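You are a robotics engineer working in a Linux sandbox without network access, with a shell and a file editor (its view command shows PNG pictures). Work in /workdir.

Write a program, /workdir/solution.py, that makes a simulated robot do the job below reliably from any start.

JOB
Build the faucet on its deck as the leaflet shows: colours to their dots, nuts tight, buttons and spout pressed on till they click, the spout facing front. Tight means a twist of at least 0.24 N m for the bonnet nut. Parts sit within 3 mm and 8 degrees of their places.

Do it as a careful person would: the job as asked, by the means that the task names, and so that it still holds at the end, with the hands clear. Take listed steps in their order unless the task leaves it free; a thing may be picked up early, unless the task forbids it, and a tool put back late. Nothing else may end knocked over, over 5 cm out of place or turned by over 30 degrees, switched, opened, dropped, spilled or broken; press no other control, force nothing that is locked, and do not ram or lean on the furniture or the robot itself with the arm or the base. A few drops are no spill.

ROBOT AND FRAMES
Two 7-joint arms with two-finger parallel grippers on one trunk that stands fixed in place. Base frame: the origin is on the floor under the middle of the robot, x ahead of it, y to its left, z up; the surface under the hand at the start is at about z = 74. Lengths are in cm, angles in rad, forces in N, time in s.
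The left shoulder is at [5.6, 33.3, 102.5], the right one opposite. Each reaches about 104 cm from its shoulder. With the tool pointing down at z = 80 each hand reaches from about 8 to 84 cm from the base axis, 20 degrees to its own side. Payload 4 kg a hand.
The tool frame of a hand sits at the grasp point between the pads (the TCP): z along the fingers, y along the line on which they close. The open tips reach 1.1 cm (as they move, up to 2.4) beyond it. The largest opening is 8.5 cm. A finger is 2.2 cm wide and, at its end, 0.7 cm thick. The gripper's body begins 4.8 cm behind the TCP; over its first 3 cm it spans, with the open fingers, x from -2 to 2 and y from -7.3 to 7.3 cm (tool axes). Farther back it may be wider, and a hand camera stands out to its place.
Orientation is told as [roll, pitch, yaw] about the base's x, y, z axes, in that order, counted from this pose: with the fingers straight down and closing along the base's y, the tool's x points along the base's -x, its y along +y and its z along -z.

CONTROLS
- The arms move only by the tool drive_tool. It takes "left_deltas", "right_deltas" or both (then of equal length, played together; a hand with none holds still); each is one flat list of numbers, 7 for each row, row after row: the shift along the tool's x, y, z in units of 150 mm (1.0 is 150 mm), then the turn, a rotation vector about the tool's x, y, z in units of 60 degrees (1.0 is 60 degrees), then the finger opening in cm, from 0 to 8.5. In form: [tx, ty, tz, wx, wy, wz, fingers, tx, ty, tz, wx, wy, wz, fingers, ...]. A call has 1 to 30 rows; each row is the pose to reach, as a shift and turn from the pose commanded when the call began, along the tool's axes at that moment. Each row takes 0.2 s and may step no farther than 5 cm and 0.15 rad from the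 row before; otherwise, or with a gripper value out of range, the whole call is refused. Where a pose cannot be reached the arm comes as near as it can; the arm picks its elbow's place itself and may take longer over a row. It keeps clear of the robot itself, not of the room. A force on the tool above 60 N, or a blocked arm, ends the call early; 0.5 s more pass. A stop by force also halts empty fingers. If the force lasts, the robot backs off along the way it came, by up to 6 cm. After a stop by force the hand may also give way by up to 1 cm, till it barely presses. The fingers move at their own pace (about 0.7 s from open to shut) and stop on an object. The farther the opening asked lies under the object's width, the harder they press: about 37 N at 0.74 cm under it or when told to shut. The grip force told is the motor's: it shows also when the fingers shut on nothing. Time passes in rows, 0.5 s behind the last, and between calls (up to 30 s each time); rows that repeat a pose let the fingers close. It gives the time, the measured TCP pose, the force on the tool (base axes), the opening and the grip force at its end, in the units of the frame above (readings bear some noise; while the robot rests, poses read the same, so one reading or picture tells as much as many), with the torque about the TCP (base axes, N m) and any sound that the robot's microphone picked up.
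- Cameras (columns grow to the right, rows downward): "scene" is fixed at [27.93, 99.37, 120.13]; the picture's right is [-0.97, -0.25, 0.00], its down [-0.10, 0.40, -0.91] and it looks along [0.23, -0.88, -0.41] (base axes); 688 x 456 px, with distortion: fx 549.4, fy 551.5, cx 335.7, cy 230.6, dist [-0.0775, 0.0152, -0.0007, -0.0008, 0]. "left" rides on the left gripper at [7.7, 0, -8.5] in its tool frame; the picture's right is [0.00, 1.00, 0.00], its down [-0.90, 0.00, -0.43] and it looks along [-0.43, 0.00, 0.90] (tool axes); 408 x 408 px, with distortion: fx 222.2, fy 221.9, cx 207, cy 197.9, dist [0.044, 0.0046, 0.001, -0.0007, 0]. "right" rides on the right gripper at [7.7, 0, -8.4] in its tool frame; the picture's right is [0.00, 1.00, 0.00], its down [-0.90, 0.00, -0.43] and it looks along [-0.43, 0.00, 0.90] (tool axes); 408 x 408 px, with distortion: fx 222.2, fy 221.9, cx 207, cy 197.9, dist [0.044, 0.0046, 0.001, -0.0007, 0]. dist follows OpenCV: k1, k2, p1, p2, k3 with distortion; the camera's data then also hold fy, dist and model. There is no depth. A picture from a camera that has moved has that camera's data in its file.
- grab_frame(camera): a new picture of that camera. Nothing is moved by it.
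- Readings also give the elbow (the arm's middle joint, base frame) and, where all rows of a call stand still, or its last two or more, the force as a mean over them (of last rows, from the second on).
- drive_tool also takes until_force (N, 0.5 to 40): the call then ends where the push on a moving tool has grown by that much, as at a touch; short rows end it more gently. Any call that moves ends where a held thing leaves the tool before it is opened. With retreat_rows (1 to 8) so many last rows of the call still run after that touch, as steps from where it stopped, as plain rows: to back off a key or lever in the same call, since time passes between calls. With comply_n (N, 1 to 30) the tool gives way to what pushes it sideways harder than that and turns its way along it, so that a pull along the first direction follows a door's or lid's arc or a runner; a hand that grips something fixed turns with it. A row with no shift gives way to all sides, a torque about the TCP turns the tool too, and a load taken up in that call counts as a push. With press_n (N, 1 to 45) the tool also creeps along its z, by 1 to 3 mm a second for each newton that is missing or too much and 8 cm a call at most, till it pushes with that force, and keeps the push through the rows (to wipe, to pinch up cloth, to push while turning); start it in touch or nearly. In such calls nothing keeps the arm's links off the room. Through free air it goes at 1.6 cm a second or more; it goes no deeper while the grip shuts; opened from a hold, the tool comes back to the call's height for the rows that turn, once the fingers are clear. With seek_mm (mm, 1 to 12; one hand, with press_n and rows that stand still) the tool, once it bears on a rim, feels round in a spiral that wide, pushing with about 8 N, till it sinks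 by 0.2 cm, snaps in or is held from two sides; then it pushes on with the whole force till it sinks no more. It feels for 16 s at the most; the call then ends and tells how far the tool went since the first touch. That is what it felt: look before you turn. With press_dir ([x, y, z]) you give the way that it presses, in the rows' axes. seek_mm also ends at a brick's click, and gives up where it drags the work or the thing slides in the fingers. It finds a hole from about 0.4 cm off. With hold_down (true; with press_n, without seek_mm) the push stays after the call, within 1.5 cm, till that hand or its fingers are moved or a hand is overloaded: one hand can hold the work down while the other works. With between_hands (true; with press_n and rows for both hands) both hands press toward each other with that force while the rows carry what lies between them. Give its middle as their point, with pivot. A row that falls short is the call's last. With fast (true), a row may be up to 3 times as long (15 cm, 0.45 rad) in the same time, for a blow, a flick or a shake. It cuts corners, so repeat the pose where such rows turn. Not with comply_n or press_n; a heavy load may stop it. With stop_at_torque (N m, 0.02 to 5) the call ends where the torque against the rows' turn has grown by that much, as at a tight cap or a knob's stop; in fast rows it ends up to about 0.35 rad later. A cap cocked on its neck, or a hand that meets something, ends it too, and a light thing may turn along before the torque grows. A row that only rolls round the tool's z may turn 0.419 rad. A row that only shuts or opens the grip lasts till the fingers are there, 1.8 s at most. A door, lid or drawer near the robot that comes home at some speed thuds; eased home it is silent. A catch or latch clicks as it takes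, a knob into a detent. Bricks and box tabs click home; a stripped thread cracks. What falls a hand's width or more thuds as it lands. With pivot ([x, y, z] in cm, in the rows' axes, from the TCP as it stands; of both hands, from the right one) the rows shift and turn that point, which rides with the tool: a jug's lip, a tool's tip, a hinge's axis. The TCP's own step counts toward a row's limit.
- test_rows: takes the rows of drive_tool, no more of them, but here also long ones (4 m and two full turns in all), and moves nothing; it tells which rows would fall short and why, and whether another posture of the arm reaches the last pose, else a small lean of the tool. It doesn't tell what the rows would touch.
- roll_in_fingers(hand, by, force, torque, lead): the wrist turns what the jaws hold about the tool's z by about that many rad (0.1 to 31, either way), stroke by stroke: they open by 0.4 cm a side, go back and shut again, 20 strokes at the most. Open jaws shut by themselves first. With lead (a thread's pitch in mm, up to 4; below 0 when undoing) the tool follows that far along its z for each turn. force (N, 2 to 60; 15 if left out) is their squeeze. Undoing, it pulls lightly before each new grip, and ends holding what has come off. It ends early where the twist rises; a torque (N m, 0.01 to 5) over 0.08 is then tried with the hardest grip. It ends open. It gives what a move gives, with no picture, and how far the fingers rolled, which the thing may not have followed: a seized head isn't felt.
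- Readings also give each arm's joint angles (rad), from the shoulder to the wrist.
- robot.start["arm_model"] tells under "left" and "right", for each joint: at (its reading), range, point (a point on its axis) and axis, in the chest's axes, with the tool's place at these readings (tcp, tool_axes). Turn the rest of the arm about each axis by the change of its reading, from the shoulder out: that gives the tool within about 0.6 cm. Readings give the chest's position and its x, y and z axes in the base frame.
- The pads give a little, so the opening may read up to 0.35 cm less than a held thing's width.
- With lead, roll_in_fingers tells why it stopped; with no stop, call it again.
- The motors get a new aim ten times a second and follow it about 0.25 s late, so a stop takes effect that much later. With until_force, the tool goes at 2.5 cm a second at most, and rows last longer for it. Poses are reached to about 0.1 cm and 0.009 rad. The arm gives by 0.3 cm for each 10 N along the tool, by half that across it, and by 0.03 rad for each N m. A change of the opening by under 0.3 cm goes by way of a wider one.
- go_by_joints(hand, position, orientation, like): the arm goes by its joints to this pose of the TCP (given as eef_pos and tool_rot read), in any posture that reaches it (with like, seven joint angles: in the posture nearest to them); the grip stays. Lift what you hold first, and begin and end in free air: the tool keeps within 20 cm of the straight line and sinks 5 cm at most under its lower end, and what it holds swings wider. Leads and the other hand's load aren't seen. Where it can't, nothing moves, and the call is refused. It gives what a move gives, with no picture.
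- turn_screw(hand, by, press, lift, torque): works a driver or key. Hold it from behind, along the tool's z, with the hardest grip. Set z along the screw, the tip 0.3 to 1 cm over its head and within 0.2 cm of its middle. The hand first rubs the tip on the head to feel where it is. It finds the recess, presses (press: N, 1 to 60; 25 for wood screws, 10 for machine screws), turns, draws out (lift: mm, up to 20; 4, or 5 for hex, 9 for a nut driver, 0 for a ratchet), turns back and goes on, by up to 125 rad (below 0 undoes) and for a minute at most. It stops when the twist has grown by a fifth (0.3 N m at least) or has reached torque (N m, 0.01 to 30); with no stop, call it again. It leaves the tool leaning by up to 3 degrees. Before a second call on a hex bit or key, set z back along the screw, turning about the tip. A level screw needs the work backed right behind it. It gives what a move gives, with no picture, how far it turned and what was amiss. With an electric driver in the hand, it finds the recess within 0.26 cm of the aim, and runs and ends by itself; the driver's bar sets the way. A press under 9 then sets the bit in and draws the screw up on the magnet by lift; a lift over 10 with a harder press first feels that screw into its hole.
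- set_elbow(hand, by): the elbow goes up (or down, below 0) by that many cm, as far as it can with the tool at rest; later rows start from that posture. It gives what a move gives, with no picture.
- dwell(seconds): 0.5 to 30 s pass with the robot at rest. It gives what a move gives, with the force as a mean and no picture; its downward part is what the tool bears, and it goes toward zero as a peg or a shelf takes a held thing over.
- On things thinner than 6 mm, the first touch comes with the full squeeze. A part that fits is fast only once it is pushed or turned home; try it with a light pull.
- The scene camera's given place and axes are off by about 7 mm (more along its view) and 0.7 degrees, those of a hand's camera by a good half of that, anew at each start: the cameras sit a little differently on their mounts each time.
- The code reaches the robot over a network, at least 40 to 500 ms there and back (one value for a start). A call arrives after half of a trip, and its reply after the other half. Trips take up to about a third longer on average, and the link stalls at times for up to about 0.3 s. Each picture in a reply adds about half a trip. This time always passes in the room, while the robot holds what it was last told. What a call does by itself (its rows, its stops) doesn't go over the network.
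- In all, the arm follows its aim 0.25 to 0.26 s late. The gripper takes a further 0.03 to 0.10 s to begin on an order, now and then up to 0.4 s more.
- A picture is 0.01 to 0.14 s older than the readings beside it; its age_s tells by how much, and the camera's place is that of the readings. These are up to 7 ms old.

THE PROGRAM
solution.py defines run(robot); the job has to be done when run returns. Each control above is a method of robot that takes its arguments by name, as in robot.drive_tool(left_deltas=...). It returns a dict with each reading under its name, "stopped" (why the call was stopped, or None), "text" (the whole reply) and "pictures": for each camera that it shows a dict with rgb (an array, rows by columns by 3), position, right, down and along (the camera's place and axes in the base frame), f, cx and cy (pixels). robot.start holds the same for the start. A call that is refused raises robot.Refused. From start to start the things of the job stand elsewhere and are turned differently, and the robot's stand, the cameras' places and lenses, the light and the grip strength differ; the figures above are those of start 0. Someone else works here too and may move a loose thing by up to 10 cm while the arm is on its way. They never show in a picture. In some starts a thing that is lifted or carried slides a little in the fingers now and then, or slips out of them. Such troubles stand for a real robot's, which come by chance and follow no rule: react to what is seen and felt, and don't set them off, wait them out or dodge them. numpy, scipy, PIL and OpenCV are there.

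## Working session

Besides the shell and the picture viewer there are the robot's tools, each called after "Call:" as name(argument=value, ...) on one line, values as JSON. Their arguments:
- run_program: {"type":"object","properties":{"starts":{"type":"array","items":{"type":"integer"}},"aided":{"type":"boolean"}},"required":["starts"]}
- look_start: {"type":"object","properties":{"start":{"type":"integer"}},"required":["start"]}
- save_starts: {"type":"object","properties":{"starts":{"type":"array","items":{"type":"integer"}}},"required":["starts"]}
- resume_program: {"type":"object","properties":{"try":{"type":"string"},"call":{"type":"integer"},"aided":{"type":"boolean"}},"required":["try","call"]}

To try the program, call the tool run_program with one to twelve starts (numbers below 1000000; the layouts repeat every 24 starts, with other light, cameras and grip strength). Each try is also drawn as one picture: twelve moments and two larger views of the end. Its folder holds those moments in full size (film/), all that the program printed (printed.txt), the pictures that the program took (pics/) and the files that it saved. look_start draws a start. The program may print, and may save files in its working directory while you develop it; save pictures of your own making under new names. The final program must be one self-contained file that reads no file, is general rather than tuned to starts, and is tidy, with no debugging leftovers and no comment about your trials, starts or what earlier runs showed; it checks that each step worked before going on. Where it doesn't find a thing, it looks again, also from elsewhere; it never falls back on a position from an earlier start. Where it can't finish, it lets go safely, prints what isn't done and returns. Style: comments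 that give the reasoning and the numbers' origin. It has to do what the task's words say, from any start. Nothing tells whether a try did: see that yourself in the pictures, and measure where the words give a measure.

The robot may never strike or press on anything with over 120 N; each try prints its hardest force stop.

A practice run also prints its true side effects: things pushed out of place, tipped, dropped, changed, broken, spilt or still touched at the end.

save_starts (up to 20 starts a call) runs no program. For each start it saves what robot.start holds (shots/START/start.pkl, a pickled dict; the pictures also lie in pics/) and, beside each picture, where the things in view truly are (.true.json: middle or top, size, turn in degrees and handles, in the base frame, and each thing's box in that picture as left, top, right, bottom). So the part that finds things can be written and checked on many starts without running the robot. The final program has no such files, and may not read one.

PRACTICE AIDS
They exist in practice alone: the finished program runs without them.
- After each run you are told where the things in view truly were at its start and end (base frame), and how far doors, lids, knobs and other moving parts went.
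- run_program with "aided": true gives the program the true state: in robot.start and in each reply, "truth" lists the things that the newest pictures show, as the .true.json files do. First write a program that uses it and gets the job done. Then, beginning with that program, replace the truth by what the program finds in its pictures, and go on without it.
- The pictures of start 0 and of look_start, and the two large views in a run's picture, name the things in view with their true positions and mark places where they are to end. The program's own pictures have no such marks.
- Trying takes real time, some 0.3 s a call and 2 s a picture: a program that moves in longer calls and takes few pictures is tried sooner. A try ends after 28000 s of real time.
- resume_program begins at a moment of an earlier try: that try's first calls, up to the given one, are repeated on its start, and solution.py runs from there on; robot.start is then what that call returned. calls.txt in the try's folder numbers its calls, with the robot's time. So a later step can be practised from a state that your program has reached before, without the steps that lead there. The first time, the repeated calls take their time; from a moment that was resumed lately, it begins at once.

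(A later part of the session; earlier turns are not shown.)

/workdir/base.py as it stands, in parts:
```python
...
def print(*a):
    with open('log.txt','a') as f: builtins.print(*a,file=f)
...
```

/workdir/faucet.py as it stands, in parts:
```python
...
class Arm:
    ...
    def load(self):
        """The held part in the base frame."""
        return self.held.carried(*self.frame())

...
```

```bash
cd /workdir; cat src/h_job.py; cat dev.py
```

```text
# --------------------------------------------------------------------------------- the job

ATTEMPTS = 10      # for one step; a part that has fallen on its head takes three
NUT_TWIST = 0.24   # N m, as the job asks
NUT_PITCH = 2.0    # mm
NUT_TRAVEL = 6 * PI   # the thread has three turns
NUT_TIGHT = 2.2    # height of the tight nut over the deck
# The loose-fitting parts fall home by themselves from this height; what could stop them is 0.8 cm or more above it.
GUIDED = {GASKET: 2.0, COVER: 2.5, FLANGE: 1.6, COLLAR: 1.0, SPRAYER: 1.6}
# Where to try a part that bears on a rim: the clearances are 0.06 cm and more, the errors up to 0.25.
PECKS = np.vstack([circle(0 * UP, 0.12, 6), circle(0 * UP, 0.22, 10)])


@dataclass(eq=False)
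class Step:
    """One picture of the leaflet: which part, on which site along the deck, and its foot's height over the deck."""
    kind: Kind
    colour: str
    site: float
    seat: float

    def __str__(self):
        place = {0: "middle post", HOLE_Y: "sprayer hole"}.get(self.site, "left valve" if self.site > 0 else "right valve")
        return f"{self.colour + ' ' if self.colour else ''}{self.kind.name} at the {place}"


def leaflet_steps(sides):
    steps = [Step(GASKET, None, site, 0.0) for site in (VALVE_Y, 0, -VALVE_Y)]
    for colour in ("red", "blue"):
        site = sides[colour] * VALVE_Y
        steps += [Step(CARTRIDGE, colour, site, 0.85), Step(NUT, None, site, 2.75), Step(COVER, None, site, 0.4),
                  Step(HANDLE, None, site, 5.1), Step(BUTTON, colour, site, 7.1)]
    return steps + [Step(BUSH, None, 0, 0.8), Step(FLANGE, None, 0, 0.4), Step(SPOUT, None, 0, 2.8),
                    Step(COLLAR, None, HOLE_Y, -1.8), Step(SPRAYER, None, HOLE_Y, -1.2)]


class Job(Bench):

    def goal(self, step):
        """The part of a step as it is to stand: handles square to the deck, the spout's outlet to the front."""
        pos = self.deck.at(0, step.site, DECK_TOP + step.seat)
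        return Thing(step.kind, step.colour, pos, turn((self.deck.yaw + PI) * UP))

    def plan_step(self, thing, step):
        return plan_carry(self.arms, thing, self.room_round(thing), self.goal(step),
                          self.room(without=thing, site=step.site), step.kind.lean)

    def choose(self, step):
        """The part that is easiest to bring to a step's place; one that was not seen is looked for from there."""
        def cost(thing):
            plan = self.plan_step(thing, step)
            return plan.cost + 0.01 * apart(thing.pos, goal.pos) if plan else np.inf

        goal = self.goal(step)
        return min((t for t in self.loose if (t.kind, t.colour) == (step.kind, step.colour)), key=cost, default=goal)

    # ---- taking and leaving

    def approach(self, thing, planner):
        """Bring the open jaws just over a part, measuring it on the way: it may be moved meanwhile."""
        for attempt in range(4):
            carry, was = planner(thing), replace(thing)
            if carry is None:
                raise Trouble(f"there is no way to grip the {thing.name}")
            arm, take = carry.arm, carry.take
            note("plan", thing.name, thing.pos, arm.hand, round(carry.cost, 2), take, carry.put)  # DEV
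            self.engage(arm)
            back = take.axes[:, 2] if thing.upright else -UP
            arm.travel(take.shifted(-8 * back), self.room(), opening=min(thing.kind.width + 4, 8.5))
            self.sight(arm.look(), thing)
            if apart(was.pos, thing.pos) > 1.5:
                continue
            twist = wrap(Rotation.from_matrix(thing.axes @ was.axes.T).as_rotvec()[2], PI / 2) * (thing.kind is HANDLE or not thing.upright)
            take = Pose(thing.middle + turn(twist * UP) @ (take.pos - was.middle), take.bearing + twist, take.tilt)
            arm.opening = thing.kind.width + ROOM_TO_GRIP
            over = max(self.room().lowest(take, gripper_points(arm.opening), 1.25) + 0.8, take.pos[2] + 1.5)
            arm.move(take.at_height(max(over, arm.aim.pos[2])), take.at_height(over))
            # The fingers hide much of it here, so a doubt counts only twice.
            if attempt > 1 or by_edges(arm.look(), thing):
                return replace(carry, take=take)
        raise Trouble(f"the {thing.name} does not stay in its place")

    def pick(self, thing, planner):
        """Grip a loose part as planner(part) would.  Returns the plan."""
        carry = self.approach(thing, planner)
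        arm, take, kind = carry.arm, carry.take, thing.kind
        if arm.lower(take.pos[2], 4, 0.5) and arm.pose().pos[2] > take.pos[2] + 0.4:
            raise Trouble(f"the fingers met something on their way to the {thing.name}")
        arm.settle(take)
        arm.set_jaws(carry.width - 1.5)   # twice as far under its width as the full squeeze needs
        width = arm.read("width")
        note("grip", thing.name, width, arm.read("gripper_force"), arm.pose().pos - take.pos, round(take.bearing, 2), take.tilt)  # DEV
        if abs(width - carry.width) > (0.3 if thing.upright else 1.3) or arm.read("gripper_force") < 5 or width < 0.3:
            arm.set_jaws(kind.width + ROOM_TO_GRIP)
            self.mirages.append(thing.middle)
            raise Trouble(f"the jaws did not close on the {thing.name}")
        if width < carry.width - 0.6:
            arm.set_jaws(width - 1.5)
        if kind is HANDLE and thing.upright:
            thing.axes = turn((arm.pose().bearing + PI / 4) * UP)   # the jaws square it to themselves
        arm.held = as_held(thing, *arm.frame())
        self.loose.remove(thing)
        dev_held(arm, "gripped")  # DEV
        if thing.pos[2] > TABLE + 1:
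            arm.move(arm.aim.shifted((4 if kind is SPOUT else 1.5) * UP), step=0.7)   # gently off its peg
        return carry

    def let_go(self, arm):
        """Open without pushing, and rise clear of the part.  Returns the part."""
        thing = arm.load()
        arm.ease_off()
        arm.held = None
        arm.set_jaws(thing.kind.width + ROOM_TO_LET_GO)
        clear = thing.surface()[:, 2].max() + 1.0 + tip_reach(arm.opening)
        with suppress(Trouble):   # at full stretch the arm may fall short; the next move rises first in any case
            arm.move(arm.aim.at_height(max(clear, arm.aim.pos[2] + 6)), step=2.0)
        return thing

    def free_spots(self, thing, toward):
        """Bare places on the mat for a part, the least out of its way first."""
        spots = np.array([(x, y, TABLE) for x in np.arange(36, 76, 3.0) for y in np.arange(-54, 55, 3.0)])
        spots = spots[self.room(without=thing).tops(spots, max(5.0, np.ceil(thing.kind.reach))) < TABLE + 0.1]
        spots = [spot for spot in spots if depth_inside(self.mat, spot) > 7]
        return sorted(spots, key=lambda spot: apart(spot, thing.pos) + apart(spot, toward))

    def spots_for(self, thing, held):
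        """Where to leave a part that is held so: the spout can stand only on its peg."""
        return [self.peg] if thing.kind is SPOUT and putting_tilt(held)[2] else self.free_spots(thing, self.deck.pos)

    def set_down(self, arm, pose):
        """Leave the held part where it is in that pose, or lower.  Returns it; it is not yet counted as loose."""
        there = arm.held.carried(pose.pos, pose.axes)
        if there.kind is SPOUT and there.upright:
            self.insert(arm, replace(there, pos=self.peg), pose.bearing, 2.5)
        else:
            arm.travel(pose, self.room())
            arm.lower(pose.pos[2] - 2.0, 3, 0.25)
        return self.let_go(arm)

    def put_aside(self, arm):
        """Set down a part that could not be set in; it may have slid in the jaws, and a new grip mends that."""
        arm.move(arm.aim.shifted(3 * UP), step=0.7)
        pose = best_put(arm, arm.held, self.room(), self.spots_for(arm.load(), arm.held))[1]
        if pose is None:
            raise GiveUp(f"there is no place to leave the {arm.held.name}")
        return self.set_down(arm, pose)

    def bring_nearer(self, thing, step):
        """Set a part down where an arm can take it on to its place."""
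        def planner(part):
            return plan_carry(self.arms, part, self.room_round(part), there, self.room(without=part), TILTS[-1])

        for spot in self.free_spots(thing, self.goal(step).pos) if thing.kind is not SPOUT else []:
            there = replace(thing, pos=spot)
            if planner(thing) and self.plan_step(there, step):
                carry = self.pick(thing, planner)
                thing = self.set_down(carry.arm, holding_pose(carry.arm.held, spot, carry.put.bearing))
                self.loose.append(replace(thing, pos=np.r_[thing.pos[:2], TABLE], axes=turn(thing.yaw * UP)))
                return self.loose[-1]
        raise Trouble(f"the {thing.name} cannot be reached")

    def stand_up(self, thing):
        """Stand a fallen part up, or turn it half way there."""
        carry = self.pick(thing, lambda part: plan_righting(
            self.arms, part, self.room_round(part), lambda held: self.spots_for(part, held)))
        arm = carry.arm
        pose = best_put(arm, arm.held, self.room(), self.spots_for(arm.load(), arm.held))[1]
        thing = self.set_down(arm, pose or carry.put)
        arm.park(self.room())
        return thing

    # ---- setting in

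    def line_up(self, arm, goal, bearing):
        """Bring the held part upright over what stands on its place.  Returns the pose in which it is seated."""
        if goal.kind is SPOUT:
            bearing += wrap(goal.yaw - arm.held.carried(goal.pos, holding_pose(arm.held, goal.pos, bearing).axes).yaw)
        seated = holding_pose(arm.held, goal.pos, bearing)
        above = seated.shifted((self.room().tops(goal.pos[None], 0.5)[0] + 0.7 - goal.pos[2]) * UP)
        arm.travel(above, self.room())
        if not arm.lower(above.pos[2], 4, 0.5):
            arm.settle(above)
        return seated

    def insert(self, arm, goal, bearing, guided):
        """Lower the held part to its seat; wherever it bears higher than guided over that, feel for the way on."""
        seated, arm.heard = self.line_up(arm, goal, bearing), ""
        dev_held(arm, "above")  # DEV
        # The collar is held by its rim; the sideways drag of the spiral would swing it over.
        seeks, pecks = 0 if goal.kind is COLLAR else 2, list(PECKS)
        was, force = np.inf, 4
        for _ in range(30):
            # A chamfer's sideways push ends the call too, but leaves the hand nearer the middle.
            arm.lower(min(seated.pos[2], arm.aim.pos[2]) - 2.0, force, 0.3)
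            high, force = arm.load().pos[2] - goal.pos[2], 7
            note("insert", goal.name, round(high, 2), arm.load().pos[:2] - goal.pos[:2], arm.heard)  # DEV
            # It may have slid down in the jaws, so it counts as seated from 0.45 cm higher.
            if high < 0.45 or (goal.kind in SNAPS and arm.clicked()):
                return
            if high < was - 0.1:
                was = high
            elif high < guided:
                return
            elif seeks:
                arm.drive([arm.aim], press_n=20 if goal.kind is SPOUT else 8,   # the spout clicks at up to 17 N
                          seek_mm=4, press_dir=(-UP @ arm.aim.axes).tolist())
                arm.aim, seeks = arm.pose(), seeks - 1
            elif pecks:
                lifted = arm.aim.shifted(0.3 * UP)
                arm.drive([lifted] + 3 * [seated.shifted(pecks.pop(0)).at_height(lifted.pos[2])])
                force = 3
            else:
                break
        raise Trouble(f"the {goal.name} did not go on")

    def press_home(self, arm, goal):
        """Press the held part down, harder each time, till it clicks."""
        for force in (10, 20, 30):
            if not arm.clicked():
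                arm.lower(arm.aim.pos[2] - 0.03 * force - 0.6, force, 0.15)   # the arm gives 0.03 cm for each N
                arm.ease_off()
                note("press", force, arm.load().pos - goal.pos, arm.heard)  # DEV
        # One that bears 30 N at the depth of its seat has clicked before.
        if not arm.clicked() and arm.load().pos[2] > goal.pos[2] + 0.1:
            raise Trouble(f"the {goal.name} did not click")

    def mount(self, thing, step):
        goal = self.goal(step)
        # A part that slipped out over its place may have fallen right home.
        if step.kind in SNAPS + (HANDLE,) or apart(thing.pos, goal.pos) > 0.4 or thing.pos[2] > goal.pos[2] + 0.4:
            carry = self.pick(thing, lambda part: self.plan_step(part, step))
            arm = carry.arm
            self.insert(arm, goal, carry.put.bearing, GUIDED.get(step.kind, 0))
            if step.kind in SNAPS:
                self.press_home(arm, goal)
            self.let_go(arm)
            dev_after(arm, goal)  # DEV
            if fit([arm.look()], goal.kind.shape, goal.pos, goal.axes, on_table(0.4))[2] < 0.2:
                raise Trouble(f"the {goal.name} does not show in its place", goal)
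        else:
            self.loose.remove(thing)
        self.mounted.append(goal)

    def place(self, step):
        """Get the part of one step to its seat, whatever befalls it on the way."""
        thing = self.choose(step)
        for attempt in range(ATTEMPTS):
            try:
                for arm in self.arms:
                    thing = self.put_aside(arm) if arm.held else thing
                if thing not in self.loose:
                    thing = self.search(thing)
                if not thing.upright:
                    thing = self.stand_up(thing)
                elif self.plan_step(thing, step) is None:
                    thing = self.bring_nearer(thing, step)
                else:
                    return self.mount(thing, step)
            except Trouble as trouble:
                print(f"{step}: {trouble}")
                for arm in self.arms:
                    arm.balked.append(arm.goal)
                if thing in self.loose and (trouble.astray or attempt):   # a second failure calls for a closer look
                    self.loose.remove(thing)
                thing = trouble.astray or thing
        raise GiveUp(f"{ATTEMPTS} attempts at the {step} failed")

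    # ---- the nuts

    def twist(self, arm, pose):
        """Turn the nut on with the hardest grip, a little at a time.  Returns the twist that it bore."""
        arm.move(pose)
        arm.settle(pose)
        idle, twists = arm.read("torque")[2], [0.0]
        arm.set_jaws(0)
        # The twist peaks each time the pads slip over one of its twelve corners, 0.52 rad apart.
        while len(twists) <= 16 and max(twists) < 1.9 * NUT_TWIST:
            arm.drive([replace(arm.aim, bearing=arm.aim.bearing - by) for by in (0.025, 0.05)])
            twists.append(arm.read("torque")[2] - idle)
        arm.set_jaws(NUT.width + ROOM_TO_LET_GO)
        note("twist", np.array(twists))  # DEV
        return max(twists) - 0.06   # twice the readings' scatter

    def tighten(self, nut, step):
        """Run the nut down its thread, then prove the twist by the wrist's own reading."""
        rolled = 0.0
        for _ in range(4):
            try:
                room = self.room(site=step.site)
                _, pose, arm = min(((*best_grip(arm, nut, 0.0, room, ROOM_TO_GRIP), arm) for arm in self.arms),
                                   key=lambda option: option[0])
                if pose is None:
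                    break
                self.engage(arm)
                arm.travel(pose, self.room(), opening=NUT.width + ROOM_TO_GRIP)
                arm.lower(pose.pos[2], 4, 0.5)
                arm.settle(pose)
                # One call rolls some 16 rad.  A stop long before the thread's end is only a rough spot.
                for _ in range(4):
                    stopped, angle = arm.roll(by=25, lead=NUT_PITCH, torque=0.8 * NUT_TWIST)
                    rolled += angle
                    note("roll", rolled, stopped, arm.aim.pos - pose.pos, arm.heard)  # DEV
                    if rolled > NUT_TRAVEL + (-1.3 if stopped else 2):
                        break
                # The nut has sunk by its three turns; the stroke is set evenly about the free bearing.
                twist = self.twist(arm, replace(pose.shifted(-0.35 * UP), bearing=pose.bearing + 0.4))
                arm.move(arm.aim.shifted(8 * UP), step=2.0)
                if twist >= NUT_TWIST:
                    nut.pos[2] = DECK_TOP + NUT_TIGHT
                    return
            except Trouble as trouble:
                print(f"{step}: {trouble}")
        raise GiveUp(f"the {step} did not come tight")

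    # ---- all of it

    def withdraw(self):
        """Leave what is still held on the mat, and take the hands away."""
        for arm in self.arms:
            with suppress(Trouble, GiveUp):
                if arm.held:
                    self.loose.append(self.put_aside(arm))
            with suppress(Trouble):
                if arm.held:   # no place was found for it: it is left on whatever lies under it
                    arm.lower(TABLE, 3, 0.5)
                    self.let_go(arm)
                arm.park(self.room())

    def build(self):
        left = ["everything"]
        try:
            self.explore()
            left = leaflet_steps(self.deck.sides)
            while left:
                self.mirages.clear()
                for arm in self.arms:
                    arm.balked.clear()
                self.place(left[0])
                if left[0].kind is NUT:
                    self.tighten(self.mounted[-1], left[0])
                left.pop(0)
            print("The faucet is built.")
        except Exception as reason:   # whatever it is, the hands have to let go and come away
            note("CRASH" if not isinstance(reason, GiveUp) else "!giveup", __import__("traceback").format_exc())  # DEV
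            print(f"Stopped: {reason}.  Not done: {', '.join(map(str, left))}.")
        self.withdraw()
        dev_final(self)  # DEV


def run(robot):
    Job(robot).build()
"""development wrapper: logs every call and keeps pictures"""
import sys,os,pickle,builtins,time,traceback,re
import numpy as np
np.set_printoptions(suppress=True,precision=2,linewidth=250)
class State: t=0; n=0; truth=None; pics=0; robot=None
def log(*a):
    with open('log.txt','a') as f: builtins.print('%6.1f #%d'%(State.t,State.n),*a,file=f)
class Wrap:
    def __init__(s,r): s.r=r; s.start=r.start; s.Refused=r.Refused
    def __getattr__(s,name):
        def f(**kw):
            r=getattr(s.r,name)(**kw); State.n+=1; State.t=r.get('time_s',State.t)
            if r.get('truth'): State.truth=r['truth']
            h=kw.get('hand') or ('left' if 'left_deltas' in kw else 'right')
            if name!='grab_frame' and h+'_eef_pos' in r:
                o={k:v for k,v in kw.items() if 'deltas' not in k and k not in('hand','position','orientation','like','press_dir')}
                ex={k:v for k,v in r.items() if not re.match('(left|right)(_| joints)|chest|text|truth|pictures|time_s|stopped',k)}
                log('  .',name[:5],h[0],len(kw.get(h+'_deltas',[]))//7,o or '',r[h+'_eef_pos'],r[h+'_tool_rot'],'F',r[h+'_force'],'T',r[h+'_torque'],'w',r[h+'_width'],r[h+'_gripper_force'],'j',np.round(r[h+'_joint angles'],1),(r['stopped'] or '').split(';')[0],ex or '')
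            elif r.get('heard'): log('  . heard',r['heard'])
            return r
        return f
def install(F):
    def dev_look(arm,reply):
        pickle.dump(dict(pic=reply['pictures'][arm.hand],hand=arm.hand,frame=arm.frame(),keys=list(reply),width=arm.read('width'),truth=reply.get('truth'),error=arm.camera.error,mat=arm.camera.mat,mount=(arm.camera.mount_pos,arm.camera.mount_axes),held=arm.held and (arm.held.kind.name,arm.held.colour,arm.held.pos,arm.held.axes)),open('p%04d.pkl'%State.n,'wb'))
    def tr(th):
        if not State.truth: return None
        c=th.pos+th.axes[:,2]*th.kind.height/2
        T=[t for t in State.truth if th.kind.name in t['name'] and np.linalg.norm(np.array(t['centre'])-c)<4]
        return [(np.array(t['centre'])-c,t['tilt'],t['yaw']) for t in T]
    def dev_held(arm,tag):
        v=arm.look(); th=arm.load(); x,y,z=v.tool_axes.T
        d=F.unit(np.cross(y,th.pos-v.eye))
        p,a,q=F.fit([v],th.kind.shape,th.pos,th.axes,[F.slide(d,1.0)])
        log('held',tag,th.name,'across %.2f q %.2f'%((p-th.pos)@d,q),'true',[(e@v.tool_axes,t,yw) for e,t,yw in tr(th) or []])
    def dev_after(arm,th):
        v=arm.look()
        p,a,q=F.fit([v],th.kind.shape,th.pos,th.axes,[F.slide(F.UP,1.5)])
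        p2,a2,q2=F.fit([v],th.kind.shape,th.pos,th.axes,F.on_table(0.4))
        log('after',th.name,'dz %.2f q %.2f'%(p[2]-th.pos[2],q),(p2-th.pos)[:2],'q %.2f'%q2,'true',tr(th))
    def dev_chart(b,views):
        log('leaflet',b.leaflet,'fixtures',[(o.min(0)[:2],o.max(0)[:2],z) for o,z in b.fixtures])
        import cv2
        r=b.room(); im=cv2.applyColorMap(np.clip((r.widened[0]-74)*16,0,255).astype(np.uint8),cv2.COLORMAP_TURBO)
        cv2.polylines(im,[np.round((b.mat[:,1::-1]-r.LOW[::-1])/r.CELL).astype(np.int32)],True,(255,255,255))
        cv2.imwrite('room.png',im[-100:100:-1,-100:100:-1])
    def dev_final(b):
        for y in (9,-9):
            b.picture(b.nearer_arm(b.deck.at(0,y,0)),b.deck.at(-8,y,110),0.0,0.445)
        for a in b.arms: a.park(b.room())
        log('deck',b.deck)
    F.dev_final=dev_final
    def dev_found(th):
        T=[t for t in State.truth or [] if th.kind.name in t['name'] and (th.colour or '') in t['name']]
        T=sorted(T,key=lambda t:F.apart(t['centre'],th.middle))[:1]
        log('!found',th.name,th.middle,'lean %d'%np.degrees(th.lean),'true',[(np.array(t['centre'])-th.middle,t['tilt']) for t in T])
    F.dev_found=dev_found; F.dev_offers=lambda *a:None
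    F.note=log; F.print=lambda *a:log('PRINT',*a); F.dev_look=dev_look; F.dev_held=dev_held; F.dev_after=dev_after; F.dev_chart=dev_chart
def run(robot,fn=None):
    import faucet as F
    install(F); t=time.process_time()
    try: (fn or F.run)(Wrap(robot))
    except Exception: log('CRASH',traceback.format_exc()); print('CRASH')
    log('END cpu',time.process_time()-t)
```

```bash
cd /workdir; cat t_stray.py; echo ------; cat t_stray2.py; echo ------; cat t_stray3.py; echo -----; cat t_an.py; echo -----; cat t_draw.py; ls runs | tr '\n' ' '; ls runs/021_start22/search* runs/021_start23/search* | wc -l
```

```text
from replay import *
KS={k.name:k for k in [k for k,c,n in KIT]+[SPOUT]}
def th_(t): return Thing(KS[t[0]],*t[1:])
def case(f):
    D=pickle.load(open(f,'rb')); run=f.rsplit('/',1)[0]; V=[]
    for n in range(D['range'][0],D['range'][1]+1):
        try: d=pickle.load(open(f'{run}/p{n:04d}.pkl','rb'))
        except FileNotFoundError: continue
        c=Camera.__new__(Camera); c.mount_pos,c.mount_axes=d['mount']; c.error=d['error']; c.mat=d['mat']
        v=mkview(d,c); v.truth=d['truth']; V.append(v)
    b=Job.__new__(Job); b.deck=Deck(*D['deck']); b.leaflet,b.mat,b.fixtures,b.pedestals=D['leaflet'],D['mat'],D['fixtures'],D['pedestals']
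    b.loose=[th_(t) for t in D['loose']]; b.mounted=[th_(t) for t in D['mounted']]; lost=th_(D['lost']); b.mirages=[]; b.peg=np.array([0,0,75.1])
    P=sorted(b.pedestals,key=lambda p:p[1]); left=P[2]-P[0]
    b.fixtures=b.fixtures+[(rectangle(P[1], np.arctan2(-left[0], left[1]), (-3, 3), 12.5), TABLE + 0.6)]
    T=[t for v in V for t in v.truth if lost.name.replace('red ','').replace('blue ','') in t['name'] and (lost.colour or '') in t['name'] and not(lost.kind is SPOUT and 'flange' in t['name'])]
    T=[t for t in T if all(apart(t['centre'],o.pos)>0.7 or o.kind is not lost.kind for o in b.loose+b.mounted)]
    T=sorted(T,key=lambda t:apart(t['centre'],lost.pos))
    return b,V,lost,(T[0] if T else None)
FILES=sorted(glob.glob('runs/019*/drop*.pkl'))
if __name__=='__main__':
    ims=[]
    for i,f in enumerate(FILES):
        b,V,lost,T=case(f)
        if T is None: print(i,f,lost.name,'no truth'); continue
        if T['tilt']<3 and T['foot_top_z'][0]<74.2: continue
        c=np.array(T['centre']); v=facing(V,c,1)
        if not v: print(i,'unseen'); continue
        im=crop(cv2.resize(v[0].rgb[:,:,::-1].copy(),None,fx=2,fy=2,interpolation=cv2.INTER_CUBIC),v[0],c,85).copy()
        cv2.putText(im,f"{i} {lost.kind.name.split()[-1]} {T['tilt']}",(2,12),0,0.45,(0,255,255)); ims.append(im)
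    ims+=[0*ims[0]]*(-len(ims)%9)
    cv2.imwrite('v/a.png',np.vstack([np.hstack(ims[k:k+9]) for k in range(0,len(ims),9)]))
------
from t_stray import *
import multiprocessing as mp
cv2.setNumThreads(1)
def one(i):
    b,V,lost,T=case(FILES[i]); got=[]
    F.dev_offers=lambda b,views,part,offers:got.extend((s,overlap(facing(views,t.middle,4),t),t.middle,t.lean,t.pos,t.axes) for s,t in offers)
    t=time.process_time(); b.likeliest(V,lost,20)
    return i,lost.name,T,got,time.process_time()-t
if __name__=='__main__':
    R=mp.Pool(2).map(one,list(map(int,sys.argv[1:])) or range(len(FILES)),1)
    pickle.dump(R,open('v/offers.pkl','wb'))
------
from t_stray import *
ims=[]
for i in map(int,sys.argv[1:]):
    b,V,lost,T=case(FILES[i]); c=np.array(T['centre']); best=[]
    for ax in attitudes(lost.kind,[np.radians(T['tilt'])]):
        th=replace(lost,pos=c-ax@lost.kind.middle,axes=ax)
        p,a,q=fit(facing(V,c,4),th.kind.shape,th.pos,th.axes,[spin(UP,0.15)],c); best.append((q,replace(th,pos=p,axes=a)))
    q,th=max(best,key=lambda o:o[0]); print(i,q,colour_share(facing(V,c,4),th,np.zeros((1,3))),measure_fallen(facing(V,c,4),th,False)[0])
    sc=8 if lost.kind is BUTTON else 3
    ims.append(np.vstack([crop(draw(v,th,sc=sc),v,c,110,sc) for v in (facing(V,c,3)*3)[:3]]))
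cv2.imwrite('v/a.png',np.hstack(ims))
-----
import pickle,numpy as np,sys
np.set_printoptions(suppress=True,precision=2,linewidth=220)
R=pickle.load(open('v/offers.pkl','rb'))
def ok(name,T,o):
    if T is None: return None
    tl=np.degrees(o[3]); d=abs(tl-T['tilt'])
    if 'gasket' in name or 'bush' in name: d=min(d,abs(180-tl-T['tilt']))
    return np.linalg.norm(o[2]-T['centre'])<0.7 and d<16
for w in (0,0.2,0.3,0.5,0.8): print(w,sum(bool(ok(n,T,max(G,key=lambda o:o[0]+w*o[1]))) for i,n,T,G,t in R if G),'of',sum(T is not None for i,n,T,G,t in R),'possible',sum(any(ok(n,T,o) for o in G) for i,n,T,G,t in R))
w=float(sys.argv[1])
for i,n,T,G,t in R:
    if not G: print(i,n,'none'); continue
    G=sorted(G,key=lambda o:-o[0]-w*o[1]); b=G[0]; good=[o for o in G if ok(n,T,o)]
    far=[o for o in G if np.linalg.norm(o[2]-b[2])>2.5]
    print(i,n[:14].ljust(14),'OK ' if ok(n,T,b) else '-- ','%.2f %.2f'%b[:2],'lean %d'%np.degrees(b[3]),T and (T['tilt'],np.array(T['centre'])-b[2]),'| rival',far and '%.2f %.2f'%far[0][:2],'' if ok(n,T,b) else ('true',good and '%.2f %.2f'%good[0][:2]),'%.0fs'%t)
-----
from t_stray import *
R={r[0]:r for r in pickle.load(open('v/offers.pkl','rb'))}; ims=[]
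for i in map(int,sys.argv[1:]):
    b,V,lost,T=case(FILES[i]); o=max(R[i][3],key=lambda o:o[0]); th=replace(lost,pos=o[4],axes=o[5])
    c=np.array(T['centre']) if T else th.middle
    v=(facing(V,c,1) or V)[0]; sc=2
    im=cv2.resize(draw(v,th,sc=2),(408,408),interpolation=cv2.INTER_AREA) if 0 else crop(draw(v,th,sc=2),v,c,200,2).copy()
    cv2.putText(im,f"{i} {lost.name} d={apart(c,lost.middle):.0f}",(2,16),0,0.6,(0,255,255),2); ims.append(im)
ims+=[0*ims[0]]*(-len(ims)%4)
cv2.imwrite('v/a.png',np.vstack([np.hstack(ims[k:k+4]) for k in range(0,len(ims),4)]))
003_start2 004_start0 005_start0 006_start0 006_start14 006_start19 006_start4 007_start0 007_start14 007_start19 007_start4 008_start0 008_start19 009_start0 010_start0 010_start24 011_start0 012_start0 012_start19 013_start1 013_start10 013_start11 013_start12 013_start2 013_start3 013_start4 013_start5 013_start6 013_start7 013_start8 013_start9 014_start13 014_start14 014_start15 014_start16 014_start17 014_start18 014_start20 014_start21 014_start22 014_start23 015_start25 015_start26 015_start29 015_start32 015_start33 015_start34 015_start35 015_start36 015_start38 015_start44 016_start33 016_start36 016_start38 016_start44 017_start0 017_start33 017_start38 018_start0 018_start25 018_start38 019_start13 019_start15 019_start16 019_start17 019_start18 019_start21 020_start13 020_start15 020_start16 020_start17 020_start18 020_start21 020_start25 020_start33 021_start22 021_start23 85
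```

```bash
cd /workdir; for s in 22 23; do grep -n "out of reach\|joint [0-9]" runs/021_start$s/log.txt | cut -c1-330 | head -12; echo; done
```

```text
169: 432.6 #180   . drive l 20 {'until_force': 4} [31.7, 16.14, 84.61] [-0.005, 0.438, 3.142] F [1.1, -0.6, -0.5] T [-0.02, 0.02, 0.01] w 0.0 28.3 j [ 0.   0.9 -1.5  2.5  1.5  1.3 -2.5]  {'left hand out of reach, approached as far as the arm can': 'row 11 (row 11: joint 4 at its end (1 is at the shoulder); short by 0.5 cm and 0.
195: 498.6 #208   . drive l 20 {'until_force': 4} [31.69, 16.18, 84.72] [-0.011, 0.44, 3.138] F [0.9, -0.1, -0.9] T [0.03, 0.02, -0.02] w 0.0 30.7 j [ 0.   0.9 -1.5  2.5  1.5  1.3 -2.5]  {'left hand out of reach, approached as far as the arm can': 'row 11 (row 11: joint 4 at its end (1 is at the shoulder); short by 0.6 cm and 0.
228: 594.4 #244   . drive l 20 {'until_force': 4} [31.25, 16.64, 86.17] [-0.005, 0.441, 3.138] F [0.9, 0.9, -0.9] T [-0.02, -0.01, -0.03] w 0.01 29.5 j [-0.   0.8 -1.5  2.5  1.4  1.2 -2.5]  {'left hand out of reach, approached as far as the arm can': 'row 8 (row 8: joint 4 at its end (1 is at the shoulder); short by 0.6 cm and 0
260: 685.3 #279   . drive l 20 {'until_force': 4} [31.57, 16.32, 85.18] [-0.006, 0.436, 3.136] F [0.7, -0.3, 0.6] T [-0.04, 0.02, 0.01] w 0.01 30.7 j [-0.   0.9 -1.5  2.5  1.5  1.3 -2.5]  {'left hand out of reach, approached as far as the arm can': 'row 10 (row 10: joint 4 at its end (1 is at the shoulder); short by 0.6 cm and 0
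296: 783.9 #318   . drive l 20 {'until_force': 4} [31.5, 16.49, 85.68] [-0.005, 0.44, 3.136] F [0.9, -0.5, -0.4] T [-0.01, 0.04, 0.06] w 0.01 30.8 j [-0.   0.8 -1.5  2.5  1.4  1.3 -2.5]  {'left hand out of reach, approached as far as the arm can': 'row 9 (row 9: joint 4 at its end (1 is at the shoulder); short by 0.6 cm and 0.0 
328: 877.4 #353   . drive l 19 {'until_force': 4} [31.45, 16.42, 85.57] [-0.005, 0.441, 3.136] F [0.4, -0.7, -0.2] T [0.0, 0.01, 0.01] w 0.0 30.9 j [-0.   0.8 -1.5  2.5  1.4  1.3 -2.5]  {'left hand out of reach, approached as far as the arm can': 'row 9 (row 9: joint 4 at its end (1 is at the shoulder); short by 0.7 cm and 0.0 r
363: 973.2 #391   . drive l 19 {'until_force': 4} [31.54, 16.5, 85.67] [-0.005, 0.443, 3.142] F [0.3, 0.1, 0.3] T [0.02, -0.02, 0.04] w 0.0 30.6 j [-0.   0.8 -1.5  2.5  1.4  1.3 -2.5]  {'left hand out of reach, approached as far as the arm can': 'row 9 (row 9: joint 4 at its end (1 is at the shoulder); short by 0.6 cm and 0.0 ra
418:1105.7 #444   . drive l 8  [36.52, 28.29, 90.22] [-0.002, 0.448, -3.139] F [0.6, 0.5, -0.5] T [0.03, 0.01, 0.0] w 0.02 28.6 j [-0.4  0.  -0.6  2.5  0.8  0.2 -1.1]  {'left hand out of reach, approached as far as the arm can': 'row 6 (row 6: joint 4 at its end (1 is at the shoulder); short by 2.0 cm and 0.0 rad)'}
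427:1139.9 #456   . drive l 16 {'until_force': 4} [37.91, 25.08, 86.11] [-0.003, 0.438, 3.136] F [0.2, -0.3, -0.9] T [-0.02, 0.03, 0.01] w 0.02 29.6 j [-0.6  0.8 -1.5  2.5  1.6  1.1 -2. ]  {'left hand out of reach, approached as far as the arm can': 'row 8 (row 8: joint 4 at its end (1 is at the shoulder); short by 0.5 cm and 0.
484:1265.7 #508   . drive r 16  [35.51, -25.33, 89.57] [-0.004, 0.44, -3.142] F [-0.5, 0.0, -0.3] T [0.0, 0.0, 0.02] w 0.01 29.4 j [-0.8  0.4 -1.5  2.5  1.4  0.7 -1.8]  {'right hand out of reach, approached as far as the arm can': 'row 10 (row 10: joint 4 at its end (1 is at the shoulder); short by 2.2 cm and 0.0 rad)'}
486:1272.4 #511   . drive r 21 {'until_force': 4} [40.68, -36.61, 83.06] [-0.003, 0.44, -3.142] F [-0.3, 0.3, -0.1] T [0.01, -0.02, 0.01] w 0.01 29.7 j [-1.1  1.  -1.5  2.5  1.8  1.1 -1.6]  {'right hand out of reach, approached as far as the arm can': 'row 14 (row 14: joint 4 at its end (1 is at the shoulder); short by 0.6 cm an
488:1279.2 #514   . drive r 21 {'until_force': 4} [40.71, -27.6, 81.65] [-0.004, 0.442, -3.142] F [-0.7, 0.2, 0.2] T [-0.03, 0.02, 0.03] w 0.01 29.5 j [-0.6  1.1 -1.5  2.5  1.8  1.3 -2. ]  {'right hand out of reach, approached as far as the arm can': 'row 17 (row 17: joint 4 at its end (1 is at the shoulder); short by 0.6 cm and

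405:1229.5 #440   . drive r 14 {'until_force': 4} [39.53, -37.91, 85.17] [-0.004, 0.438, -3.141] F [-0.3, -0.7, 0.4] T [0.0, 0.0, 0.04] w 0.0 30.0 j [-1.2  0.9 -1.5  2.5 -1.4 -0.9  1.6]  {'right hand out of reach, approached as far as the arm can': 'row 10 (row 10: joint 4 at its end (1 is at the shoulder); short by 0.6 cm and 0
418:1270.2 #457   . drive r 15 {'until_force': 4} [39.46, -37.94, 85.05] [-0.002, 0.442, -3.14] F [0.0, 0.1, 0.2] T [-0.06, -0.01, -0.02] w 0.0 29.9 j [-1.2  0.9 -1.5  2.5 -1.4 -0.9  1.6]  {'right hand out of reach, approached as far as the arm can': 'row 10 (row 10: joint 4 at its end (1 is at the shoulder); short by 0.5 cm and
425:1290.1 #465   . drive r 8  [37.01, -34.95, 89.91] [0.002, 0.441, 3.14] F [0.0, -0.1, 0.5] T [0.04, -0.01, 0.01] w 0.0 29.9 j [-1.3  0.5 -1.6  2.5 -1.8 -0.6  1.8]  {'right hand out of reach, approached as far as the arm can': 'row 6 (row 6: joint 4 at its end (1 is at the shoulder); short by 0.6 cm and 0.0 rad)'}
431:1309.5 #474   . drive r 15 {'until_force': 4} [39.51, -37.94, 85.06] [-0.005, 0.44, -3.14] F [-0.1, -0.3, -0.5] T [0.03, 0.03, 0.03] w 0.0 30.2 j [-1.2  0.9 -1.5  2.5 -1.4 -0.9  1.6]  {'right hand out of reach, approached as far as the arm can': 'row 10 (row 10: joint 4 at its end (1 is at the shoulder); short by 0.6 cm and 
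444:1351.6 #491   . drive r 15 {'until_force': 4} [39.46, -37.97, 85.09] [-0.007, 0.438, 3.14] F [0.4, -1.3, -1.2] T [0.0, -0.06, -0.03] w 0.0 30.1 j [-1.2  0.9 -1.5  2.5 -1.4 -0.9  1.6]  {'right hand out of reach, approached as far as the arm can': 'row 10 (row 10: joint 4 at its end (1 is at the shoulder); short by 0.6 cm and 
457:1393.4 #508   . drive r 15 {'until_force': 4} [39.55, -37.94, 85.11] [-0.008, 0.443, 3.14] F [0.5, -0.1, -0.1] T [0.02, 0.0, -0.01] w 0.0 30.1 j [-1.2  0.9 -1.5  2.5 -1.4 -0.9  1.6]  {'right hand out of reach, approached as far as the arm can': 'row 10 (row 10: joint 4 at its end (1 is at the shoulder); short by 0.6 cm and 0
470:1435.8 #525   . drive r 15 {'until_force': 4} [39.53, -37.86, 85.07] [-0.009, 0.445, -3.142] F [0.3, 0.0, 0.0] T [-0.01, -0.03, 0.01] w 0.0 30.2 j [-1.2  0.9 -1.5  2.5 -1.4 -0.9  1.6]  {'right hand out of reach, approached as far as the arm can': 'row 10 (row 10: joint 4 at its end (1 is at the shoulder); short by 0.6 cm and
483:1478.2 #542   . drive r 15 {'until_force': 4} [39.56, -37.95, 85.07] [-0.011, 0.445, 3.138] F [-0.2, 0.4, 0.3] T [-0.02, 0.0, -0.02] w 0.0 30.2 j [-1.2  0.9 -1.5  2.5 -1.4 -0.9  1.6]  {'right hand out of reach, approached as far as the arm can': 'row 10 (row 10: joint 4 at its end (1 is at the shoulder); short by 0.5 cm and 
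496:1519.2 #559   . drive r 15 {'until_force': 4} [39.52, -37.93, 85.14] [-0.01, 0.443, 3.14] F [0.2, 0.7, 0.0] T [0.03, 0.0, 0.05] w 0.0 29.9 j [-1.2  0.9 -1.5  2.5 -1.4 -0.9  1.6]  {'right hand out of reach, approached as far as the arm can': 'row 10 (row 10: joint 4 at its end (1 is at the shoulder); short by 0.6 cm and 0.0 r
509:1560.0 #576   . drive r 15 {'until_force': 4} [39.51, -37.82, 85.04] [-0.011, 0.444, 3.14] F [0.0, -0.1, 0.3] T [0.01, -0.02, 0.01] w 0.0 29.9 j [-1.2  0.9 -1.5  2.5 -1.4 -0.9  1.6]  {'right hand out of reach, approached as far as the arm can': 'row 10 (row 10: joint 4 at its end (1 is at the shoulder); short by 0.6 cm and 0
554:1687.4 #617   . drive r 30  [44.39, -7.33, 81.25] [0.0, 0.848, -2.419] F [-1.1, 0.3, -0.5] T [0.03, 0.02, -0.02] w 5.05 38.8 j [-0.3  1.6 -1.5  2.5  2.5  1.5 -1.5]  {'right hand out of reach, approached as far as the arm can': 'row 24 (row 24: joint 4 at its end (1 is at the shoulder); short by 1.6 cm and 0.122 rad)'}
555:1687.4 #617 PRINT spout flange at the middle post: the right arm did not get there (out of reach)
```

```bash
cd /workdir; for s in 22 23; do grep -B3 "did not get there" runs/021_start$s/log.txt | grep -v "^--" | cut -c1-300 | head -60 | grep -v "held\|grip " | head -30; echo; done; python3 - <<'E'
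import pickle,numpy as np,glob
np.set_printoptions(suppress=True,precision=2,linewidth=200)
s=pickle.load(open(sorted(glob.glob('/workdir/shots/*/start.pkl'))[0],'rb'))
print(s['arm_model']['left']); print(s['chest position'])
E
```

```text
1677.4 #616   . drive r 5  [54.89, -29.98, 77.72] [0.001, -0.346, 1.588] F [-0.3, -0.2, -0.4] T [0.0, -0.03, 0.0] w 5.05 38.7 j [-0.1  0.8  0.1  1.7 -0.6  0.8 -0.9]  
1687.4 #617   . drive r 30  [44.39, -7.33, 81.25] [0.0, 0.848, -2.419] F [-1.1, 0.3, -0.5] T [0.03, 0.02, -0.02] w 5.05 38.8 j [-0.3  1.6 -1.5  2.5  2.5  1.5 -1.5]  {'right hand out of reach, approached as far as the arm can': 'row 24 (row 24: joint 4 at its end (1 is at the shoulder); short by 1.6 
1687.4 #617 PRINT spout flange at the middle post: the right arm did not get there (out of reach)
1689.3 #618   . drive r 7  [44.42, -7.29, 84.42] [0.002, 0.846, -2.419] F [-0.8, -0.4, -1.9] T [-0.04, -0.01, 0.03] w 5.05 38.5 j [-0.3  1.5 -1.6  2.5  2.4  1.4 -1.5]  
1690.7 #619   . drive r 9  [44.38, -7.02, 84.06] [-0.002, 0.855, -2.43] F [0.4, -0.3, -0.7] T [-0.01, 0.01, 0.02] w 5.05 39.2 j [-0.3  1.5 -1.5  2.5  2.4  1.4 -1.6]  {'right hand out of reach, approached as far as the arm can': 'row 3 (row 3: joint 4 at its end (1 is at the shoulder); short by 2.6 c
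1690.7 #619 PRINT spout flange at the middle post: the right arm did not get there (out of reach)
1692.7 #620   . drive r 7  [44.5, -6.98, 87.22] [0.0, 0.855, -2.428] F [0.0, -0.4, 0.1] T [0.0, 0.0, 0.03] w 5.05 39.2 j [-0.3  1.4 -1.6  2.5  2.3  1.4 -1.6]  
1694.3 #621   . drive r 12  [43.59, -5.47, 84.71] [-0.007, 0.883, -2.339] F [-0.3, 1.2, 0.0] T [0.01, 0.01, 0.01] w 5.05 38.6 j [-0.4  1.5 -1.5  2.5  2.4  1.3 -1.5]  {'right hand out of reach, approached as far as the arm can': 'row 4 (row 4: joint 4 at its end (1 is at the shoulder); short by 2.8 c
1694.3 #621 PRINT spout flange at the middle post: the right arm did not get there (out of reach)
1696.2 #622   . drive r 7  [43.57, -5.21, 87.81] [-0.007, 0.883, -2.339] F [1.1, 0.4, -0.9] T [0.01, 0.04, 0.02] w 5.05 38.7 j [-0.4  1.4 -1.6  2.5  2.3  1.3 -1.5]  
1697.8 #623   . drive r 12  [43.2, -4.62, 86.9] [-0.007, 0.89, -2.358] F [0.0, 0.0, 0.0] T [0.0, 0.02, -0.01] w 5.05 37.5 j [-0.3  1.3 -1.5  2.5  2.4  1.3 -1.6]  {'right hand out of reach, approached as far as the arm can': 'row 3 (row 3: joint 4 at its end (1 is at the shoulder); short by 1.9 cm an
1697.8 #623 PRINT spout flange at the middle post: the right arm did not get there (out of reach)
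1699.7 #624   . drive r 7  [43.2, -4.76, 90.02] [-0.009, 0.892, -2.358] F [0.5, 0.0, -0.6] T [-0.01, 0.0, -0.01] w 5.05 39.6 j [-0.3  1.3 -1.6  2.5  2.3  1.2 -1.6]  
1702.7 #625   . drive r 12  [43.98, 6.43, 79.48] [-0.007, 1.119, -2.33] F [0.2, 0.5, -1.0] T [0.0, 0.0, 0.0] w 5.05 38.7 j [-0.1  1.8 -1.3  2.4  3.1  1.5 -1.6]  {'right hand out of reach, approached as far as the arm can': 'row 10 (row 10: joint 5 at its end (1 is at the shoulder); short by 1.4 cm a
1702.7 #625 PRINT spout flange at the middle post: the right arm did not get there (out of reach)
1809.4 #670   . drive l 4  [38.8, -11.61, 76.12] [0.0, 1.156, 2.208] F [0.1, -0.3, -0.5] T [0.0, 0.04, -0.04] w 6.86 0.1 j [ 1.5  1.4  0.7  2.4 -0.  -1.5 -0.8]  
1811.0 #671   . drive l 5  [38.82, -11.61, 82.13] [0.002, 1.156, 2.208] F [0.0, 0.2, 0.3] T [0.02, -0.04, 0.0] w 6.86 0.1 j [ 1.6  1.2  0.8  2.4  0.1 -1.5 -0.8]  
1817.5 #672   . drive l 30  [39.29, -3.65, 88.78] [-0.01, 1.004, 2.314] F [0.4, 0.8, 0.9] T [0.01, 0.04, -0.02] w 6.86 0.0 j [ 0.   1.3 -1.4  2.5 -0.6 -1.6  1.3]  {'left hand out of reach, approached as far as the arm can': 'row 7 (row 7: joint 4 at its end (1 is at the shoulder); short by 1.0 cm an
1817.5 #672 PRINT spout flange at the middle post: the left arm did not get there (out of reach)
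3126.6 #1090   . drive r 5  [38.99, -20.91, 78.7] [0.0, -0.054, -1.845] F [-0.9, 0.6, -0.3] T [0.0, 0.0, 0.01] w 4.05 38.9 j [-0.4  1.4 -1.6  2.1  1.4  1.5 -0.4]  
3129.8 #1091   . drive r 17  [40.5, -7.99, 81.13] [0.003, 0.673, -2.529] F [0.0, 0.2, 0.4] T [0.02, 0.01, -0.02] w 4.05 38.7 j [-0.2  1.4 -1.5  2.5  2.2  1.5 -1.8]  {'right hand out of reach, approached as far as the arm can': 'row 11 (row 11: joint 4 at its end (1 is at the shoulder); short by 1.6 
3129.8 #1091 PRINT sprayer collar at the sprayer hole: the right arm did not get there (out of reach)
3131.8 #1092   . drive r 7  [40.41, -8.03, 84.04] [0.003, 0.672, -2.529] F [0.0, 0.1, -0.1] T [-0.01, 0.02, 0.02] w 4.05 39.5 j [-0.2  1.3 -1.6  2.5  2.1  1.5 -1.8]  
3133.3 #1093   . drive r 14  [39.98, -5.79, 81.66] [0.007, 0.71, -2.484] F [-0.2, -0.3, -0.7] T [0.0, 0.0, 0.01] w 4.05 38.5 j [-0.1  1.4 -1.5  2.5  2.2  1.6 -1.8]  {'right hand out of reach, approached as far as the arm can': 'row 4 (row 4: joint 4 at its end (1 is at the shoulder); short by 2.9 cm
3133.3 #1093 PRINT sprayer collar at the sprayer hole: the right arm did not get there (out of reach)
3135.3 #1094   . drive r 7  [40.04, -5.68, 84.69] [0.005, 0.71, -2.483] F [0.4, 0.3, -0.6] T [0.0, 0.02, 0.02] w 4.05 38.7 j [-0.1  1.3 -1.6  2.5  2.1  1.5 -1.8]  
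3136.7 #1095   . drive r 11  [40.1, -4.85, 83.06] [0.007, 0.743, -2.42] F [-0.3, -0.7, -1.4] T [0.03, 0.03, 0.0] w 4.05 38.8 j [-0.1  1.4 -1.5  2.5  2.2  1.5 -1.8]  {'right hand out of reach, approached as far as the arm can': 'row 3 (row 3: joint 4 at its end (1 is at the shoulder); short by 0.9 cm
3136.7 #1095 PRINT sprayer collar at the sprayer hole: the right arm did not get there (out of reach)
3138.7 #1096   . drive r 7  [40.27, -4.76, 86.15] [0.007, 0.743, -2.42] F [0.0, -0.2, 1.1] T [0.01, 0.0, 0.0] w 4.05 38.4 j [-0.2  1.3 -1.6  2.5  2.1  1.4 -1.7]  
3140.1 #1097   . drive r 11  [39.88, -3.61, 84.41] [0.002, 0.779, -2.452] F [-1.3, -0.4, 0.1] T [-0.05, -0.04, -0.02] w 4.05 39.2 j [-0.1  1.3 -1.5  2.5  2.2  1.5 -1.9]  {'right hand out of reach, approached as far as the arm can': 'row 3 (row 3: joint 4 at its end (1 is at the shoulder); short by 1

{'at': [-0.86376, 0.51138, -1.42611, 1.55107, 0.50667, 1.51599, 2.56982], 'range': [[-3.05433, 3.05433], [-2.19911, 2.19911], [-3.05433, 3.05433], [0.03491, 2.53073], [-3.05433, 3.05433], [-2.04204, 2.04204], [-3.05433, 3.05433]], 'point': [[6.0, 33.0, -12.84], [5.59, 33.35, 0.0], [11.79, 41.59, 18.35], [18.19, 48.94, 37.0], [35.42, 37.22, 36.2], [44.31, 31.48, 35.63], [44.32, 31.46, 18.89]], 'axis': [[0.0, 0.0, -1.0], [-0.7603, 0.6495, 0.0], [0.3179, 0.3721, 0.8721], [0.4509, 0.7498, -0.4843], [0.8402, -0.5397, -0.0533], [0.5404, 0.8414, 0.0003], [0.0013, -0.0005, -1.0]], 'slides': [False, False, False, False, False, False, False], 'tcp': [44.34, 31.45, 4.68], 'tool_axes': [[-1.0, -0.0008, -0.0013], [-0.0008, 1.0, -0.0005], [0.0013, -0.0005, -1.0]]}
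[0.0, 0.01, 102.48]
```

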